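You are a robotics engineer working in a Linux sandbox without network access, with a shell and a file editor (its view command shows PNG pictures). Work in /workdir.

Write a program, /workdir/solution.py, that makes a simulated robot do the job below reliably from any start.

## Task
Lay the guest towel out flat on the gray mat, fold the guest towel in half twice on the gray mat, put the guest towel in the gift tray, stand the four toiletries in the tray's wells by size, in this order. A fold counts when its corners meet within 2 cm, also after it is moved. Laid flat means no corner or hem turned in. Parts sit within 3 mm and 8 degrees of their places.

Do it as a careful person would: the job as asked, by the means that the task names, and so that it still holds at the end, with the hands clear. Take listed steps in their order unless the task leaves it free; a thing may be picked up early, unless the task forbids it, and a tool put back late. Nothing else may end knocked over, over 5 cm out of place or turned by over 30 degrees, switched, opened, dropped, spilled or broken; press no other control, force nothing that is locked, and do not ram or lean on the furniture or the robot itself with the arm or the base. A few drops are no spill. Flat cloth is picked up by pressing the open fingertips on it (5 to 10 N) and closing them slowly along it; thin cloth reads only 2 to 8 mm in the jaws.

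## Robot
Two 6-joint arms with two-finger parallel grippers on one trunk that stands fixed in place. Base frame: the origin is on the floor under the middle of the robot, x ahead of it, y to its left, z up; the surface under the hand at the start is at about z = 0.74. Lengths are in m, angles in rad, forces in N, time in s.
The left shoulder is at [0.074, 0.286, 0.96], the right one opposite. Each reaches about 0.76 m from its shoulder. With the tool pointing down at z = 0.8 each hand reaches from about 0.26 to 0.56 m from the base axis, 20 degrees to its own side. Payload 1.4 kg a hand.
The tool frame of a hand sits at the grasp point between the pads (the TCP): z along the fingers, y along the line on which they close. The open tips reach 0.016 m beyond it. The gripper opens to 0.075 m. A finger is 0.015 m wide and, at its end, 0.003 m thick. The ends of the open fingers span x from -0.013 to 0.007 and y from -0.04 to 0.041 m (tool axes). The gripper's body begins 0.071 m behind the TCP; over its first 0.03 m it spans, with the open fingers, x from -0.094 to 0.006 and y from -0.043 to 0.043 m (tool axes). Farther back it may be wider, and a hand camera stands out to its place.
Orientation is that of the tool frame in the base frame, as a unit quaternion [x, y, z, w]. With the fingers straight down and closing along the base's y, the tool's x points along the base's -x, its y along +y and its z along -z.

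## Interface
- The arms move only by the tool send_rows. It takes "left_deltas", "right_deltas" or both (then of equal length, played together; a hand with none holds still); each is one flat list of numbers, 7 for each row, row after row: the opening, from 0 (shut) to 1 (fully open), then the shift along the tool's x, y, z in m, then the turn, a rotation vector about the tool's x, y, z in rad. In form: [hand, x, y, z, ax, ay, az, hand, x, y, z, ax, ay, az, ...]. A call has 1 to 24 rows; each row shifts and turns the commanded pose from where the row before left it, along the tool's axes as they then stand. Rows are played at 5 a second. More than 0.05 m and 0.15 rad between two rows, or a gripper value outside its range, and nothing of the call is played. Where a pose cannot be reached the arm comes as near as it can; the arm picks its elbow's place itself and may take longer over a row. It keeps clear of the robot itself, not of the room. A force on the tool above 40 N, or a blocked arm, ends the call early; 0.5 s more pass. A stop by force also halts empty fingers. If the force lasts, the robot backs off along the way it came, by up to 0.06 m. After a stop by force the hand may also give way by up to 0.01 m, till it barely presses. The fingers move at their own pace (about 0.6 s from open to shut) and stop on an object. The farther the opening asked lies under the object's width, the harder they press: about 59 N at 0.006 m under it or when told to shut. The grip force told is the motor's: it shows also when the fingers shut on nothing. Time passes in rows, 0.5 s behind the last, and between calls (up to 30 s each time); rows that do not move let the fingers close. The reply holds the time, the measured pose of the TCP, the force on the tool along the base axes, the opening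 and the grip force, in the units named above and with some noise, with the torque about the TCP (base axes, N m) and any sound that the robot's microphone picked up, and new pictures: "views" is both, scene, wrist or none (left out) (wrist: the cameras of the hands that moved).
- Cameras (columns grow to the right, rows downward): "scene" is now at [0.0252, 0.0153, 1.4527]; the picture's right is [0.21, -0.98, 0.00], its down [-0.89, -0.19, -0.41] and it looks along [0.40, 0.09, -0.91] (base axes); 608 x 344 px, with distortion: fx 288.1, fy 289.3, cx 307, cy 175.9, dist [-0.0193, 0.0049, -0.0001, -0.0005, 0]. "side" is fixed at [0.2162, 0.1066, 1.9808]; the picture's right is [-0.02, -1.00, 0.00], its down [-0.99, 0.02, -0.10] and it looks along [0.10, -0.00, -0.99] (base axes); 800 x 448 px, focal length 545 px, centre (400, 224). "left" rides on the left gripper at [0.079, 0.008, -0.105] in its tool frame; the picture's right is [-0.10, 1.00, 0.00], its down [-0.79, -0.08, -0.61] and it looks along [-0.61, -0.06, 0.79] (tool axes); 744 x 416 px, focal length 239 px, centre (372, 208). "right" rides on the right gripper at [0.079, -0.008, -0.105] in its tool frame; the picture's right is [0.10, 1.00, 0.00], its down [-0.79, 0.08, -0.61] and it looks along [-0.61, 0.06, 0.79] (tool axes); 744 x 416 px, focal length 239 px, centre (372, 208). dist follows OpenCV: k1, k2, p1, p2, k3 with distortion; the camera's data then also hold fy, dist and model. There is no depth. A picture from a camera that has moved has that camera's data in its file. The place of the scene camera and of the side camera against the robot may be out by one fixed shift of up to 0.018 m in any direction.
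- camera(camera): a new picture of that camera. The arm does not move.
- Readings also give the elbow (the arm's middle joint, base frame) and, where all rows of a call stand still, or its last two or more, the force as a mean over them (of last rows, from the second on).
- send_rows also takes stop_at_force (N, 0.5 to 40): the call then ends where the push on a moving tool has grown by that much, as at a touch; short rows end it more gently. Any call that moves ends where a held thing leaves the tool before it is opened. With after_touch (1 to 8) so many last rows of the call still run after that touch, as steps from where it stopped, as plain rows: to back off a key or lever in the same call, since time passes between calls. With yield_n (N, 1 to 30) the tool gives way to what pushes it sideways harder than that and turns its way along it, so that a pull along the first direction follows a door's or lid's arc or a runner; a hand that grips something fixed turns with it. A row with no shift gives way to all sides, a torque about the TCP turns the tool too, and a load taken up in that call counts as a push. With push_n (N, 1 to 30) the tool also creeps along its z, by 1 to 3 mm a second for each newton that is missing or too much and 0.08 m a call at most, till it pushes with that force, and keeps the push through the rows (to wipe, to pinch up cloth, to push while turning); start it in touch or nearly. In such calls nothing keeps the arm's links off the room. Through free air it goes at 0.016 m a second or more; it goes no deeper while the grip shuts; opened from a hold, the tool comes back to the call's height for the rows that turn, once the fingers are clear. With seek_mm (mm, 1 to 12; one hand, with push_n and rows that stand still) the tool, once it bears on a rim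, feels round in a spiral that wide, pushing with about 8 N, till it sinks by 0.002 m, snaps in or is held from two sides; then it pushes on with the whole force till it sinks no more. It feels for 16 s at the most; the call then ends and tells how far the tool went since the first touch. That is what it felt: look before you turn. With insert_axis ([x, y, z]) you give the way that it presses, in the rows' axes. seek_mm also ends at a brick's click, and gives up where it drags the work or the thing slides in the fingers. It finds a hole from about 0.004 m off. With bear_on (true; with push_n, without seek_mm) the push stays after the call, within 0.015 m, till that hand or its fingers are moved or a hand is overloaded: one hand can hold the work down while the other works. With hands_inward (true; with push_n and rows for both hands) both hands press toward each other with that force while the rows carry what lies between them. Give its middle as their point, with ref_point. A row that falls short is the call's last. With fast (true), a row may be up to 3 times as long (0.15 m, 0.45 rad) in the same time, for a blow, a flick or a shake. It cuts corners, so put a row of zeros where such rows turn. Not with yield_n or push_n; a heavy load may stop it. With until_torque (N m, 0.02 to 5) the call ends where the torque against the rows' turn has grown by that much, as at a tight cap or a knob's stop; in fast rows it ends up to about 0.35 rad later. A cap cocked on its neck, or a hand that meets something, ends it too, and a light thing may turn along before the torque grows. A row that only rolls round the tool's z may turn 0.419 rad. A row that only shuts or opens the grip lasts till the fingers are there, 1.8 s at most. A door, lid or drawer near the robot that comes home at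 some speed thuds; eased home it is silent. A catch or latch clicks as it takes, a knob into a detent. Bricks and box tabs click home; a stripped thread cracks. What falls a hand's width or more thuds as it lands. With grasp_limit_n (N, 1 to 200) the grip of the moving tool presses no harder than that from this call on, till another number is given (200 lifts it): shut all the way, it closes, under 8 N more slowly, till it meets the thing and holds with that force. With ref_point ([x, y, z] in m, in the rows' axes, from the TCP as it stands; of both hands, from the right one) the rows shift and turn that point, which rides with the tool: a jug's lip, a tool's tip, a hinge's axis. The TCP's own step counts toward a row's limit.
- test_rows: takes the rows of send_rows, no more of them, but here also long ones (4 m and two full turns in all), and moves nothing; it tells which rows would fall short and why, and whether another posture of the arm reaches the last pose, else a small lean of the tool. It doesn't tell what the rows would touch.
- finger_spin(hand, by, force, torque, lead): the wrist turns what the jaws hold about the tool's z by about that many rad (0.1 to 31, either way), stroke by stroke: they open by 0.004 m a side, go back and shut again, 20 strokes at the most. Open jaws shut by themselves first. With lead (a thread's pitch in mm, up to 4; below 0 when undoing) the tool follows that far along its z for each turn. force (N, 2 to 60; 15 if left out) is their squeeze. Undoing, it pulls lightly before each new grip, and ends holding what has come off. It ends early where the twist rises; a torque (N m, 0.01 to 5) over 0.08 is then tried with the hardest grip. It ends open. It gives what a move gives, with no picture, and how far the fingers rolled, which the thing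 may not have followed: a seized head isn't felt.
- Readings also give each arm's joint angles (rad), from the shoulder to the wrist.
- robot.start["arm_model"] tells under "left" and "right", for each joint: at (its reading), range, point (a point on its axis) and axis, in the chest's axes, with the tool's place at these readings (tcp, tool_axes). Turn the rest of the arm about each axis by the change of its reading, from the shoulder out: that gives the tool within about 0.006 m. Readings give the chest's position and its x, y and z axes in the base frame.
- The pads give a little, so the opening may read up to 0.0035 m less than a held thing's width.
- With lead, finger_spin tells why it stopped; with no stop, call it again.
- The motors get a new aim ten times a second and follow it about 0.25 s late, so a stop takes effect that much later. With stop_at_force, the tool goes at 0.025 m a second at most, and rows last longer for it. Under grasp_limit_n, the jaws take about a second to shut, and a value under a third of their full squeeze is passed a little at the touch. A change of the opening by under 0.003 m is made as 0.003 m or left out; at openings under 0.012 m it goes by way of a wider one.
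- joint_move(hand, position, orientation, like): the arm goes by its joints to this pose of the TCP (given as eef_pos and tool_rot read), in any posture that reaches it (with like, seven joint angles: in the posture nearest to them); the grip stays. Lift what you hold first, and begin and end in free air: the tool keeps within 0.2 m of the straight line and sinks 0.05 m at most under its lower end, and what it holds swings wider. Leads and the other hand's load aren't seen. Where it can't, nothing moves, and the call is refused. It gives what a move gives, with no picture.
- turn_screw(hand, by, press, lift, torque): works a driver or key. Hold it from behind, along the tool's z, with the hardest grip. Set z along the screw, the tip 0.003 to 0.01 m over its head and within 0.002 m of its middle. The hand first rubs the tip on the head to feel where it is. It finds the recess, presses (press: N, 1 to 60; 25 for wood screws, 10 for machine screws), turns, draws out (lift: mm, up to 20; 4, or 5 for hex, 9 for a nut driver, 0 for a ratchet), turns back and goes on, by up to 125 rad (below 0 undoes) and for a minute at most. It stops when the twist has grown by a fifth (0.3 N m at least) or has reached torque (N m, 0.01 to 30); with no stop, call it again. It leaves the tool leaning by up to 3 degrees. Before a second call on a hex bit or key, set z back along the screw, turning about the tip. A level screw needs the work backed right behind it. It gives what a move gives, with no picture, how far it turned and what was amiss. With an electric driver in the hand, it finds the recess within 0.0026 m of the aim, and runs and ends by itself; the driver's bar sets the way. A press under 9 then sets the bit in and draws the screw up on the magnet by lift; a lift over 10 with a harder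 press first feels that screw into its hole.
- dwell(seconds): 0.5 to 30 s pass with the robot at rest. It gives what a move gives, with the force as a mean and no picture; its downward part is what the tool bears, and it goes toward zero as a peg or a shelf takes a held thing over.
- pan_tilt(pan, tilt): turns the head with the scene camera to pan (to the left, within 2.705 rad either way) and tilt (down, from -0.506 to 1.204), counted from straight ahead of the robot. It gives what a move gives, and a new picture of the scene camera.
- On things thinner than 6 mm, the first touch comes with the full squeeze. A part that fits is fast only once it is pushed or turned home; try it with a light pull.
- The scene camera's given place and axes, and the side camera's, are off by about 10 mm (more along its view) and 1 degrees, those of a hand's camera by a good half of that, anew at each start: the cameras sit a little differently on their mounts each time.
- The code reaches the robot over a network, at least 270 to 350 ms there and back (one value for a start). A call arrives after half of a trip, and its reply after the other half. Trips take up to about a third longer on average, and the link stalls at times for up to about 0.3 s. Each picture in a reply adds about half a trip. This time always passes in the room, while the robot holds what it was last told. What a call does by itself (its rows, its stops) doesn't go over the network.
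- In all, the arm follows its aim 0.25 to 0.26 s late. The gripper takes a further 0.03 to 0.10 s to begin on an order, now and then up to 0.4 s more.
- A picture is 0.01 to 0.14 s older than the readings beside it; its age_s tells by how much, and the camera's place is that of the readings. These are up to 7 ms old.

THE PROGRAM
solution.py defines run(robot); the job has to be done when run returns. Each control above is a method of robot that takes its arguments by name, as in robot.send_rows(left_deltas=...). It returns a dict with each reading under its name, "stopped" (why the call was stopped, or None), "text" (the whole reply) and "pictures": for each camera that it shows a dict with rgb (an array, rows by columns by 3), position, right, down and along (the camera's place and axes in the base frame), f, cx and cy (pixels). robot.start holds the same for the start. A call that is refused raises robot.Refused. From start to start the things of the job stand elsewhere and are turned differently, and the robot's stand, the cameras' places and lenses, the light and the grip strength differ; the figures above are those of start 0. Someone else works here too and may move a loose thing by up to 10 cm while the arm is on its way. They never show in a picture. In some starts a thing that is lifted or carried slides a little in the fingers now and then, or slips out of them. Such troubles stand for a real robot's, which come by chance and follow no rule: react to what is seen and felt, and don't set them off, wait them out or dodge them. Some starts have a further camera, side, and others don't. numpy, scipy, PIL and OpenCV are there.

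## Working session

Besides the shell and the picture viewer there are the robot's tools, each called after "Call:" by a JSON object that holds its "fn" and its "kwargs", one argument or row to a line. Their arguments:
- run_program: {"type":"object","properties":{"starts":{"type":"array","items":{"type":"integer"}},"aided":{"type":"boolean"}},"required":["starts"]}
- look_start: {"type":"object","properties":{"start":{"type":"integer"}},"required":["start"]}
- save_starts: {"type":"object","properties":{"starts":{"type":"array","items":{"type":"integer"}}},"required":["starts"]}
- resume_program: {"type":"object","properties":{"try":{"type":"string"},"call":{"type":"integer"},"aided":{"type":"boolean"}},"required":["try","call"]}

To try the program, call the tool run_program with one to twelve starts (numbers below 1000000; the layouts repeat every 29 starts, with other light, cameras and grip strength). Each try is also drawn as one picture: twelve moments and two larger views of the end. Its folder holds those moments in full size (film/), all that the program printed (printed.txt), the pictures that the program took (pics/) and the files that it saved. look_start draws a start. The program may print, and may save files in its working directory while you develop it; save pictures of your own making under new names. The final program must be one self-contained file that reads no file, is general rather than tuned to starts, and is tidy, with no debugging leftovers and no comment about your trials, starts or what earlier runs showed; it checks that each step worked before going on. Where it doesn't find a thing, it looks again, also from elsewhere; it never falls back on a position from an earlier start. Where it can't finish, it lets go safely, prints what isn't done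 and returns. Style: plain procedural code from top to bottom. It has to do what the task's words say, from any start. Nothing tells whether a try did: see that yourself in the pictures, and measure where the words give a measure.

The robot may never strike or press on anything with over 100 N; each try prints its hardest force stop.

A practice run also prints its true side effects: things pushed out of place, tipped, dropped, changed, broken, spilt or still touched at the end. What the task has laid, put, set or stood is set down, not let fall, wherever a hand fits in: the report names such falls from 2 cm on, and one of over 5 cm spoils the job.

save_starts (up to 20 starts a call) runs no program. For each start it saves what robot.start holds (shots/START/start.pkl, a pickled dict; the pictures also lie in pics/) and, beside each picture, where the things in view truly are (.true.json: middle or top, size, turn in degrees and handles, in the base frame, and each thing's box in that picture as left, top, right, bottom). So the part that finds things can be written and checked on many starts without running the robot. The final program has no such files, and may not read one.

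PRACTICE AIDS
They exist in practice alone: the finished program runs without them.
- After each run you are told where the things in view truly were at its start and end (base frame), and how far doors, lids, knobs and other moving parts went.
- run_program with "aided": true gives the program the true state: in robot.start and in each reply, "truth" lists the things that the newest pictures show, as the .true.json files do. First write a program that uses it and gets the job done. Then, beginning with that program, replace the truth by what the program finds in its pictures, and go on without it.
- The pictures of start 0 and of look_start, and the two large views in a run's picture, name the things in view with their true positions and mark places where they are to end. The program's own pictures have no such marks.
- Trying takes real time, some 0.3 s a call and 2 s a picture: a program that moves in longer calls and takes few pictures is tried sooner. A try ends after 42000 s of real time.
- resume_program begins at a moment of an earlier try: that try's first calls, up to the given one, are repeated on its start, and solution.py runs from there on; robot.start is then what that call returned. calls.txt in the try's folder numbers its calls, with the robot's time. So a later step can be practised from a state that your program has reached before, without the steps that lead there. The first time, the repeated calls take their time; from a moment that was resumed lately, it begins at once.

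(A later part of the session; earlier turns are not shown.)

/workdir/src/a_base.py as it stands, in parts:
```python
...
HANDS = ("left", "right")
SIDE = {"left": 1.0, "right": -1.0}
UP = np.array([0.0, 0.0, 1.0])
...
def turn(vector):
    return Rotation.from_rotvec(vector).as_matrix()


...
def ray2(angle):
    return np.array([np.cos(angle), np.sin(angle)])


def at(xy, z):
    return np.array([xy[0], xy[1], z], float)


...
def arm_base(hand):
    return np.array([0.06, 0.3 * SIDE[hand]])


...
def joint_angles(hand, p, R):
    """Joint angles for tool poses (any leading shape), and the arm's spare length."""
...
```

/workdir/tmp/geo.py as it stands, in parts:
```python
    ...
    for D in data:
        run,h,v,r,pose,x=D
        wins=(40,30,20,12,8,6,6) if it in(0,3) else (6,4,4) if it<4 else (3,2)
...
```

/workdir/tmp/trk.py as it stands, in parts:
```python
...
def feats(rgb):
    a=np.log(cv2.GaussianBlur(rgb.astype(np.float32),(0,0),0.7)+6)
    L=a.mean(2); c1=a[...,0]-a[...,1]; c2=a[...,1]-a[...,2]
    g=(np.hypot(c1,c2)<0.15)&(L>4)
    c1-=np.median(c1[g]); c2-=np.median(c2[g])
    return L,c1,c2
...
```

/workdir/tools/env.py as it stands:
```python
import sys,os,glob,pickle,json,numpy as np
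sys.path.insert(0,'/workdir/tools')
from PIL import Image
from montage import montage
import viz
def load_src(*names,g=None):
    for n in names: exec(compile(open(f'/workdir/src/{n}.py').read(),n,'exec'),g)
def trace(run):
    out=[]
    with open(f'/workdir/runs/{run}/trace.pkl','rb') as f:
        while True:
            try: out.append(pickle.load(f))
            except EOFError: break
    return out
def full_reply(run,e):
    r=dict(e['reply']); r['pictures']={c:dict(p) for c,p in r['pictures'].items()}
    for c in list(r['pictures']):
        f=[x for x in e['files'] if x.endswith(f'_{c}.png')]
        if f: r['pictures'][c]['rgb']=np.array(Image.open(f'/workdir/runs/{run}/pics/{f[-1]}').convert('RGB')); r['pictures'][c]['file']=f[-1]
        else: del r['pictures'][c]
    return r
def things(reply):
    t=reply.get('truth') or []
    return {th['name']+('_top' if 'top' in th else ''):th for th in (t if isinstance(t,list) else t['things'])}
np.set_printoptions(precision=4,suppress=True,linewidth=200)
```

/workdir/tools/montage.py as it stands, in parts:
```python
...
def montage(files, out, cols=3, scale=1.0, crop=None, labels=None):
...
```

```bash
cd /workdir/tmp; sed -i 's/run,h,v,r,pose,x=D$/run,h,v,r,pose,x=D[:6]/' geo.py; time python3 geo.py
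```

```text
0 14999 {'U': 0.127, 'V': 0.1201, 'wu': 0.005, 'wv': 0.0047, 'top': 0.774, 'floor': 0.7565, 'strip': 0.7684, 'su': 0.0511, 'u0': 0.0864, 'u1': 0.0864, 'u2': 0.0865, 'u3': 0.0863, 'v0': 0.0827, 'v1': 0.0203, 'v2': -0.0386, 'v3': -0.0934, 'r0': 0.0255, 'r1': 0.015, 'r2': 0.0191, 'r3': 0.0105, 'wf': 0.7568}
1 17078 {'U': 0.127, 'V': 0.1199, 'wu': 0.0051, 'wv': 0.0048, 'top': 0.774, 'floor': 0.7563, 'strip': 0.7692, 'su': 0.0506, 'u0': 0.0862, 'u1': 0.0861, 'u2': 0.0861, 'u3': 0.0862, 'v0': 0.0815, 'v1': 0.0198, 'v2': -0.038, 'v3': -0.0918, 'r0': 0.026, 'r1': 0.0153, 'r2': 0.0193, 'r3': 0.0114, 'wf': 0.7572}
2 17233 {'U': 0.127, 'V': 0.1199, 'wu': 0.0051, 'wv': 0.0047, 'top': 0.774, 'floor': 0.7564, 'strip': 0.769, 'su': 0.0507, 'u0': 0.0862, 'u1': 0.0862, 'u2': 0.0862, 'u3': 0.0862, 'v0': 0.0818, 'v1': 0.0199, 'v2': -0.0381, 'v3': -0.0921, 'r0': 0.026, 'r1': 0.0153, 'r2': 0.0193, 'r3': 0.0113, 'wf': 0.7571}
3 16925 {'U': 0.127, 'V': 0.1199, 'wu': 0.005, 'wv': 0.0047, 'top': 0.774, 'floor': 0.7562, 'strip': 0.769, 'su': 0.0507, 'u0': 0.0863, 'u1': 0.0862, 'u2': 0.0862, 'u3': 0.0862, 'v0': 0.0817, 'v1': 0.0198, 'v2': -0.0381, 'v3': -0.0921, 'r0': 0.0261, 'r1': 0.0154, 'r2': 0.0194, 'r3': 0.0114, 'wf': 0.7569}
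4 16296 {'U': 0.127, 'V': 0.1199, 'wu': 0.0051, 'wv': 0.0048, 'top': 0.774, 'floor': 0.7565, 'strip': 0.7691, 'su': 0.0506, 'u0': 0.0862, 'u1': 0.0862, 'u2': 0.0861, 'u3': 0.0862, 'v0': 0.0818, 'v1': 0.0199, 'v2': -0.0381, 'v3': -0.092, 'r0': 0.0259, 'r1': 0.0152, 'r2': 0.0192, 'r3': 0.0112, 'wf': 0.7573}
5 15258 {'U': 0.127, 'V': 0.1199, 'wu': 0.0052, 'wv': 0.0048, 'top': 0.774, 'floor': 0.7565, 'strip': 0.7691, 'su': 0.0506, 'u0': 0.0862, 'u1': 0.0861, 'u2': 0.0861, 'u3': 0.0862, 'v0': 0.0818, 'v1': 0.0199, 'v2': -0.0381, 'v3': -0.092, 'r0': 0.0259, 'r1': 0.0152, 'r2': 0.0192, 'r3': 0.0112, 'wf': 0.7573}
6 15260 {'U': 0.127, 'V': 0.1199, 'wu': 0.0052, 'wv': 0.0048, 'top': 0.774, 'floor': 0.7565, 'strip': 0.7691, 'su': 0.0506, 'u0': 0.0862, 'u1': 0.0861, 'u2': 0.0861, 'u3': 0.0862, 'v0': 0.0818, 'v1': 0.0199, 'v2': -0.0381, 'v3': -0.092, 'r0': 0.0259, 'r1': 0.0152, 'r2': 0.0192, 'r3': 0.0112, 'wf': 0.7573}
start1 l 000 tip [0.27 0.07 0.95] yaw   -1 rot [ 2.  -1.  -1.9] tip err [1.3 2.2 2.2] [  0.68 163.03]
start1 r 000 tip [ 0.3  -0.26  0.95] yaw    0 rot [ 0.2  3.2 -1.3] tip err [-0.7 -2.   4. ] [  0.65 134.62]
start1 l 002 tip [0.4  0.3  0.97] yaw    3 rot [ 1.7  0.7 -0.8] tip err [-5.3  2.9  0.9] [  0.72 117.13]
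start1 r 002 tip [ 0.36 -0.33  0.96] yaw   -1 rot [ 1.6  4.1 -0.9] tip err [-3.7  1.6 -1.2] [  0.65 131.55]
start1 r 004 tip [0.34 0.03 0.84] yaw  -31 rot [-2.7  2.6 -0.8] tip err [  2.  -15.4  -4. ] [  0.64 143.16]
start1 r 005 tip [ 0.38 -0.03  0.93] yaw    4 rot [-2.2  3.2 -1.1] tip err [ -1.9 -10.9  -1.4] [  0.61 124.05]
start1 r 006 tip [ 0.35 -0.09  0.84] yaw   17 rot [-1.9  3.7 -0.9] tip err [ -2.8 -11.9  -0.5] [  0.63 111.  ]
start1 r 007 tip [0.37 0.   0.86] yaw   68 rot [-2.3  2.6 -1.2] tip err [  2.3 -14.6   0.2] [  0.59 124.29]
start1 r 009 tip [0.36 0.02 0.84] yaw   90 rot [-3.1  3.2 -1.1] tip err [  1.6 -19.8  -4.8] [  0.56 104.24]
start1 r 010 tip [ 0.43 -0.08  0.86] yaw   91 rot [-2.   3.1 -1.5] tip err [  0.7 -13.8   0.9] [  0.65 101.53]
start1 r 011 tip [ 0.42 -0.07  0.85] yaw   89 rot [-2.1  3.2 -1.3] tip err [  1.1 -14.7   1.9] [ 0.63 79.69]
start1 r 012 tip [ 0.3  -0.01  0.86] yaw   75 rot [-3.1  2.8 -0.6] tip err [  1.6 -19.2  -4.3] [  0.59 117.19]
start1 r 013 tip [ 0.37 -0.08  0.84] yaw  119 rot [-2.3  3.1 -1.4] tip err [  1.5 -15.4  -0.2] [  0.63 150.5 ]
start1 r 014 tip [0.4  0.   0.91] yaw  102 rot [-2.7  3.4 -0.9] tip err [  1.6 -17.3  -4.5] [  0.65 144.49]
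start1 r 015 tip [ 0.33 -0.    0.84] yaw   26 rot [-2.9  2.9 -0.6] tip err [ -0.  -15.8  -3. ] [  0.63 112.52]
start1 r 016 tip [ 0.27 -0.07  0.88] yaw   15 rot [-2.6  2.9 -0.6] tip err [  0.7 -14.5  -1.8] [  0.69 140.16]
start1 r 018 tip [ 0.31 -0.39  0.96] yaw   -2 rot [ 2.1  2.6 -1.5] tip err [3.  4.8 5.7] [  0.64 161.51]
start1 l 020 tip [0.44 0.09 0.85] yaw  -14 rot [ 1.5 -0.7 -2. ] tip err [0.9 1.7 3. ] [  0.59 117.38]
start1 l 021 tip [0.41 0.01 0.86] yaw  -41 rot [ 2.1 -0.5 -1.4] tip err [0.7 3.7 0.6] [  0.74 188.34]
start1 l 022 tip [0.31 0.09 0.84] yaw  -36 rot [ 1.9 -0.7 -1.8] tip err [0.8 4.6 1.3] [  0.73 105.77]
start1 l 023 tip [0.28 0.08 0.87] yaw  -64 rot [ 1.7 -0.9 -1.4] tip err [3.2 3.4 2.6] [  0.7  137.14]
start1 l 024 tip [0.3  0.11 0.85] yaw  -57 rot [ 1.8 -0.8 -1.6] tip err [1.8 4.3 3.2] [  0.74 122.17]
start1 l 025 tip [0.4  0.06 0.91] yaw  -68 rot [ 1.5 -0.6 -1.7] tip err [2.2 1.6 3.1] [  0.67 177.08]
start1 l 026 tip [0.33 0.14 0.84] yaw  -80 rot [ 1.4  0.1 -1.9] tip err [3.4 1.9 4. ] [ 0.59 63.73]
start1 l 027 tip [ 0.42 -0.04  0.92] yaw  -65 rot [ 1.9 -1.1 -1.7] tip err [1.7 2.2 1.6] [  0.7  149.24]
start1 l 028 tip [0.33 0.01 0.84] yaw -128 rot [ 1.9  0.  -1.8] tip err [ 5.  -0.1  2. ] [  0.56 130.44]
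start1 l 029 tip [0.29 0.13 0.85] yaw  -71 rot [ 1.3 -0.8 -1.9] tip err [2.4 2.9 3.1] [ 0.74 57.12]
start1 l 030 tip [0.3  0.12 0.84] yaw  -20 rot [ 1.9 -0.8 -1.9] tip err [-0.2  3.5  1.3] [  0.72 110.06]
start1 l 031 tip [0.3  0.03 0.89] yaw    0 rot [ 2.  -1.1 -2. ] tip err [1.7 2.4 1.7] [  0.75 158.38]
start1 l 033 tip [0.31 0.4  0.96] yaw    3 rot [ 0.5 -0.1 -0.7] tip err [-2.5 -1.2  1.3] [  0.7  166.83]
start15 l 000 tip [0.3  0.15 1.01] yaw   -1 rot [-2.2 -4.2 -0.4] tip err [ 0.5 -4.7  5.2] [  0.74 143.92]
start15 r 000 tip [ 0.31 -0.12  0.95] yaw    1 rot [ 3.4 -3.4 -5.2] tip err [-2.3 11.1  3.1] [  0.81 148.55]
start15 l 002 tip [0.39 0.3  0.96] yaw    2 rot [-0.5 -3.6  0.5] tip err [-4.5  3.2  7.4] [  0.76 195.28]
start15 r 002 tip [ 0.36 -0.33  0.97] yaw   -3 rot [ 2.5 -4.3 -5. ] tip err [-3.6 -2.2 13.8] [  0.75 166.75]
start15 r 004 tip [ 0.36 -0.03  0.85] yaw   17 rot [ 4.2 -2.2 -4.5] tip err [-6.5  9.9  6.1] [  0.73 127.12]
start15 r 005 tip [0.5  0.   0.86] yaw   81 rot [ 5.  -2.9 -4.8] tip err [-5.  10.2 12.1] [  0.65 164.4 ]
start15 r 006 tip [ 0.39 -0.04  0.84] yaw   20 rot [ 3.2 -3.2 -4.9] tip err [-5.8  9.7 -0.8] [ 0.78 89.41]
start15 r 007 tip [ 0.44 -0.05  0.89] yaw   -7 rot [ 3.8 -3.  -4.8] tip err [-2.5  7.7  6.2] [  0.76 186.56]
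start15 r 009 tip [ 0.39 -0.03  0.84] yaw    5 rot [ 3.4 -3.1 -5.3] tip err [-4.6 10.9  1.2] [ 0.74 99.27]
start15 r 010 tip [ 0.48 -0.06  0.94] yaw   -1 rot [ 3.9 -3.2 -4.9] tip err [-3.6  7.   6.4] [  0.77 167.13]
start15 r 011 tip [ 0.38 -0.01  0.84] yaw   63 rot [ 4.  -1.4 -4.7] tip err [-9.9  8.9  2.6] [  0.74 150.7 ]
start15 r 012 tip [ 0.35 -0.01  0.92] yaw    1 rot [ 3.7 -3.  -5. ] tip err [-5.1 13.3  0.9] [  0.78 162.74]
start15 r 014 tip [0.41 0.   0.85] yaw   64 rot [ 3.2 -2.4 -5.6] tip err [-8.4  6.2 -0.7] [  0.67 115.11]
start15 r 015 tip [ 0.43 -0.05  0.86] yaw   68 rot [ 1.5  0.7 -5.1] tip err [-22.8  -6.3 -11.9] [  0.77 135.32]
start15 r 016 tip [ 0.4  -0.07  0.84] yaw   59 rot [ 3.7 -2.  -4.8] tip err [-7.3  6.2  4.5] [  0.7  131.64]
start15 r 017 tip [ 0.48 -0.1   0.86] yaw   49 rot [ 3.7 -2.9 -4.9] tip err [-5.   4.3  6.9] [  0.76 179.91]
start15 r 018 tip [ 0.31 -0.4   0.96] yaw   -1 rot [-0.3 -5.  -5.4] tip err [ 1.8 -7.7  6.7] [  0.74 177.63]
start15 l 020 tip [0.44 0.08 0.85] yaw  -72 rot [-2.4 -3.  -0.3] tip err [-2.6 -7.3 11.1] [  0.66 116.73]
start15 l 021 tip [0.38 0.04 0.92] yaw  -22 rot [-2.5 -4.  -0.3] tip err [-1.4 -8.9  3.9] [  0.73 208.09]
start15 l 022 tip [0.45 0.07 0.84] yaw    7 rot [-1.8 -4.3 -0.2] tip err [-2.5 -5.1  7.5] [  0.75 199.33]
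start15 l 023 tip [0.4  0.05 0.89] yaw   10 rot [-2.5 -4.5 -0.4] tip err [-2.1 -8.7  4.9] [  0.73 158.21]
start15 l 025 tip [0.41 0.03 0.85] yaw  -32 rot [-2.6 -3.7  0. ] tip err [-2.6 -9.1  4. ] [  0.74 199.44]
start15 l 026 tip [0.4  0.04 0.85] yaw  -58 rot [-2.5 -3.1  0.2] tip err [-3.  -7.6  8.5] [  0.7  156.59]
start15 l 027 tip [0.38 0.11 0.84] yaw  -33 rot [-2.6 -4.  -0.3] tip err [ 0.9 -5.5  2.9] [ 0.8  94.28]
start15 l 028 tip [0.53 0.08 0.87] yaw  -55 rot [-2.3 -3.7 -0. ] tip err [-0.7 -7.  11.3] [  0.69 170.19]
start15 l 029 tip [0.4  0.15 0.84] yaw  -31 rot [-1.8 -3.5 -0.4] tip err [-3.2 -3.4  5.7] [  0.72 115.25]
start15 l 030 tip [0.47 0.13 0.89] yaw  -70 rot [-2.1 -3.8  0.2] tip err [ 1.7 -5.8  6.2] [  0.71 178.05]
start15 l 031 tip [0.4  0.11 0.84] yaw    1 rot [-1.8 -4.2 -0.3] tip err [-1.3 -5.4  3.6] [  0.76 157.58]
start15 l 032 tip [0.41 0.16 0.89] yaw  -28 rot [-2.  -3.9 -0.1] tip err [ 0.7 -4.3  2.9] [  0.81 136.78]
start15 l 034 tip [0.31 0.4  0.96] yaw    1 rot [ 0.9 -4.3  0. ] tip err [ 3.5  8.6 -0.2] [  0.72 157.81]
start25 l 000 tip [0.27 0.06 0.95] yaw   -1 rot [0.6 1.  3.1] tip err [-0.7 -1.6  1.1] [  0.6  113.79]
start25 r 000 tip [ 0.35 -0.19  0.95] yaw    0 rot [-0.2 -2.3  5.4] tip err [-0.  -0.6  3.7] [  0.8  167.73]
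start25 l 002 tip [0.4  0.3  0.96] yaw    1 rot [-1.4  1.1  2.7] tip err [-4.  -0.3  4.2] [  0.62 115.23]
start25 r 002 tip [ 0.37 -0.33  0.96] yaw   -1 rot [-2.6 -2.   4.3] tip err [-2.2 -3.7  6.9] [  0.76 175.92]
start25 r 004 tip [0.33 0.05 0.85] yaw   69 rot [-0.4 -3.2  4.9] tip err [-0.6  3.2  3. ] [  0.73 156.23]
start25 r 005 tip [0.37 0.01 0.89] yaw  -17 rot [-0.8 -3.1  5.4] tip err [-4.4  0.9  1.9] [  0.76 214.91]
start25 r 006 tip [ 0.39 -0.06  0.85] yaw   73 rot [ 0.2 -2.5  4.7] tip err [3.7 3.1 3.5] [ 0.83 81.61]
start25 r 007 tip [ 0.34 -0.03  0.86] yaw   65 rot [-0.7 -2.9  5.2] tip err [0.  2.8 3.4] [  0.84 190.49]
start25 r 009 tip [0.35 0.09 0.85] yaw   10 rot [-0.5 -3.2  5.1] tip err [-3.   0.4  1.1] [  0.69 158.88]
start25 r 010 tip [ 0.42 -0.01  0.93] yaw   -6 rot [-0.8 -3.   5. ] tip err [-3.2  1.1  2.2] [  0.76 215.52]
start25 r 011 tip [0.31 0.02 0.84] yaw  -32 rot [-0.6 -3.   5.3] tip err [-5.9  0.6  1.9] [  0.85 120.04]
start25 r 012 tip [ 0.43 -0.03  0.88] yaw  -11 rot [ 0.1 -2.5  5. ] tip err [-2.2  1.6  2.2] [  0.72 189.26]
start25 r 013 tip [ 0.44 -0.03  0.84] yaw   33 rot [-1.1 -2.7  4.9] tip err [-0.2  0.7  3.1] [  0.76 168.31]
start25 r 014 tip [ 0.32 -0.04  0.92] yaw   48 rot [ 0.2 -2.4  5.3] tip err [0.2 4.  0.5] [  0.78 206.81]
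start25 r 015 tip [ 0.4  -0.    0.84] yaw   21 rot [ 0.1 -2.5  5.3] tip err [0.  1.1 1.4] [  0.75 148.14]
start25 r 016 tip [ 0.47 -0.09  0.91] yaw   12 rot [-1.3 -2.6  4.8] tip err [-1.2  0.   4.3] [  0.79 180.47]
start25 r 018 tip [ 0.31 -0.4   0.96] yaw   -2 rot [-1.1 -2.2  4.5] tip err [ 1.2 -5.7  3.7] [  0.74 191.33]
start25 l 020 tip [0.36 0.05 0.85] yaw   19 rot [-0.2  1.2  2.8] tip err [-0.1 -0.1  2.9] [ 0.65 92.42]
start25 l 021 tip [0.48 0.15 0.86] yaw  -55 rot [-0.   0.9  3.3] tip err [-3.8  3.8  1.5] [  0.54 146.02]
start25 l 022 tip [0.42 0.11 0.84] yaw  -36 rot [0.4 0.9 3. ] tip err [-0.8  1.7  2.7] [ 0.56 96.09]
start25 l 023 tip [0.46 0.07 0.91] yaw   -7 rot [0.  1.7 2.6] tip err [-3.1  1.2  2.7] [ 0.49 98.99]
start25 l 025 tip [0.39 0.06 0.84] yaw   40 rot [-0.1  1.2  3. ] tip err [0.2 2.  2.1] [  0.57 142.41]
start25 l 026 tip [0.47 0.09 0.94] yaw   16 rot [-0.3  1.5  3.1] tip err [-2.8  1.   3.9] [ 0.49 74.39]
start25 l 027 tip [0.47 0.02 0.85] yaw    6 rot [0.  1.5 2.8] tip err [-2.4  2.1  2. ] [  0.55 113.37]
start25 l 028 tip [0.4  0.05 0.85] yaw   42 rot [-0.4  1.1  2.8] tip err [-0.6 -0.3  2. ] [  0.52 125.53]
start25 l 030 tip [0.37 0.   0.84] yaw   17 rot [0.2 1.3 3.1] tip err [-0.2  0.9  1.8] [ 0.65 99.43]
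start25 l 031 tip [0.41 0.02 0.92] yaw   45 rot [-0.3  1.4  2.5] tip err [-1.8  1.8  1.7] [  0.49 123.96]
start25 l 032 tip [0.35 0.05 0.84] yaw  -35 rot [0.5 1.6 3.2] tip err [-2.2  3.   1.9] [  0.6  121.69]
start25 l 033 tip [0.37 0.17 0.86] yaw  -56 rot [-0.2  1.2  2.8] tip err [0.3 2.4 3.2] [ 0.81 24.25]
start25 l 035 tip [0.3  0.4  0.96] yaw   -1 rot [-0.6  0.4  3. ] tip err [-0.5 -1.1  4.7] [  0.55 127.45]
real	0m29.981s
user	0m29.400s
sys	0m0.772s
```

```bash
cd /workdir/tmp; cat > armfit.py <<'E'
from trk import *
G,D=pickle.load(open('geo.pkl','rb'))
def axes(hand,p,R):
    q,_=joint_angles(hand,p,R); az=-SIDE[hand]*q[0]; out=at(ray2(az),0); ac=np.cross(UP,out)
    dirn=lambda a: out*np.sin(a)+UP*np.cos(a)
    p1=at(arm_base(hand),0.96); p2=p1+0.02*out; p3=p2+0.264*dirn(q[1]); p4=p3+np.hypot(.245,.06)*dirn(q[1]+q[2]-np.arctan2(.06,.245)); pitch=q[1]+q[2]+q[3]; p5=p4+0.074*dirn(pitch)
    return [(UP,p1),(ac,p2),(ac,p3),(ac,p4),(dirn(pitch+np.pi/2),p5),(R[:,2],p5)],out
for run in ('005_start1','005_start15','005_start25'):
  for hand in HANDS:
    rows=[]
    for rn,h,v,r,pose,x,q in D:
        if rn!=run or h!=hand or q[1]<80: continue
        p,R=v['tool']; tip=p+R@[0,0,0.016]; e=turn(x[:3])@(tip-v['p'])+v['p']+x[3:]-tip
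        ax,out=axes(h,p,R)
        A=np.zeros((6,18))
        for i,(a,o) in enumerate(ax): A[:3,i]=a; A[3:,i]=np.cross(a,tip-o)
        A[3:,6:9]=np.eye(3)
        A[:3,9:12]=R  # mount rot about tip
        A[3:,12:15]=R
        for k in range(3):
            a,o=ax[1+k]; lev=(ax[4][1]+R[:,2]*0.05-o)@out; A[:,15+k]=A[:,1+k]*lev/0.3
        rows.append((A,np.r_[x[:3],e]))
    A=np.array([a for a,_ in rows]); y=np.array([b for _,b in rows]); W=1/np.array([0.005]*3+[0.0015]*3)
    pr=np.r_[[0.06]*6,[0.03]*3,[0.01]*3,[0.002]*3,[0.01]*3]
    w=np.ones(len(A))
    for it in range(4):
        AA=(A*W[:,None]*w[:,None,None]).reshape(-1,18); yy=(y*W*w[:,None]).ravel()
        s=np.linalg.solve(AA.T@AA+np.diag(1/pr**2),AA.T@yy); res=y-A@s; w=1/np.sqrt(1+((res*W)**2).sum(1)/15)
    print(run,hand,'dq',np.degrees(s[:6]).round(1),'t',(s[6:9]*1e3).round(1),'mrot',np.degrees(s[9:12]).round(1),'mt',(s[12:15]*1e3).round(1),'sag',np.degrees(s[15:]).round(1))
    print('   res med rot',np.degrees(np.median(abs(res[:,:3]),0)).round(2),'pos',(np.median(abs(res[:,3:]),0)*1e3).round(1),'max',(np.sort(abs(res[:,3:]),0)[-2]*1e3).round(1))
E
python3 armfit.py
```

```text
005_start1 left dq [-0.2  0.4  0.1  0.6 -1.8  1.7] t [ 1.8 -5.1  3.3] mrot [ 0.3 -0.7  0. ] mt [ 0.7  0.6 -1.6] sag [-0.1  0.1  0.3]
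   res med rot [0.18 0.11 0.14] pos [0.6 0.7 0.5] max [1.5 1.1 1.5]
005_start1 right dq [ 0.1  0.1  0.7  2.4 -0.1  1.1] t [15.9 -3.1  5.5] mrot [-0.1 -0.3 -0. ] mt [ 1.1  0.8 -2.1] sag [0.3 0.5 0.8]
   res med rot [0.29 0.27 0.23] pos [0.5 0.6 1.1] max [2.4 1.3 2.7]
005_start15 left dq [-0.5  0.2  0.9 -5.  -0.5 -0.3] t [-14.1   3.1   7.1] mrot [ 0.5 -0.3 -0.1] mt [ 0.4  1.1 -2. ] sag [-0.5  0.5  0.6]
   res med rot [0.22 0.2  0.17] pos [0.4 0.4 0.6] max [2.3 1.  2.3]
005_start15 right dq [-0.5  0.7 -0.4 -4.7 -0.4  4.6] t [-21.4  -4.8   6.9] mrot [-0.5 -0.   0.1] mt [ 1.8  0.6 -1.7] sag [ 0.2 -0.1  0.3]
   res med rot [0.22 0.15 0.16] pos [0.5 0.8 1. ] max [3.5 5.6 7.9]
005_start25 left dq [ 0.5  0.3 -0.5  0.4  0.3 -2.4] t [-1.3 -0.1  2.7] mrot [-0.2  0.5 -0.1] mt [ 0.4  0.6 -1.8] sag [0.1 0.2 0.5]
   res med rot [0.24 0.1  0.12] pos [0.6 0.5 0.5] max [1.6 1.4 1.7]
005_start25 right dq [ 0.6 -0.7  0.7 -2.4  1.3 -4.6] t [-6.5  0.6  4. ] mrot [-0.  -0.1 -0.1] mt [ 0.4 -0.5 -1.6] sag [0.4 0.2 0.4]
   res med rot [0.26 0.16 0.14] pos [0.6 0.6 1.1] max [1.5 1.4 1.8]
```

```bash
cd /workdir
cd tmp; cat > col.py <<'E'
from trk import *
ims=[]
for f in ['runs/005_start1/pics/005_right.png','runs/005_start15/pics/028_left.png','runs/005_start25/pics/000_right.png','shots/16/pics/000_scene.png','shots/10/pics/000_scene.png']:
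    rgb=np.array(Image.open('/workdir/'+f).convert('RGB')); L,c1,c2=feats(rgb)
    g=lambda a,lo,hi: cv2.applyColorMap((np.clip((a-lo)/(hi-lo),0,1)*255).astype(np.uint8),cv2.COLORMAP_TURBO)[...,::-1]
    ims+=[rgb,g(c1,-0.2,0.6),g(c2,-0.2,0.6)]
montage(ims,'m.png',3,0.85)
E
python3 col.py
```

```text
(no output)
```

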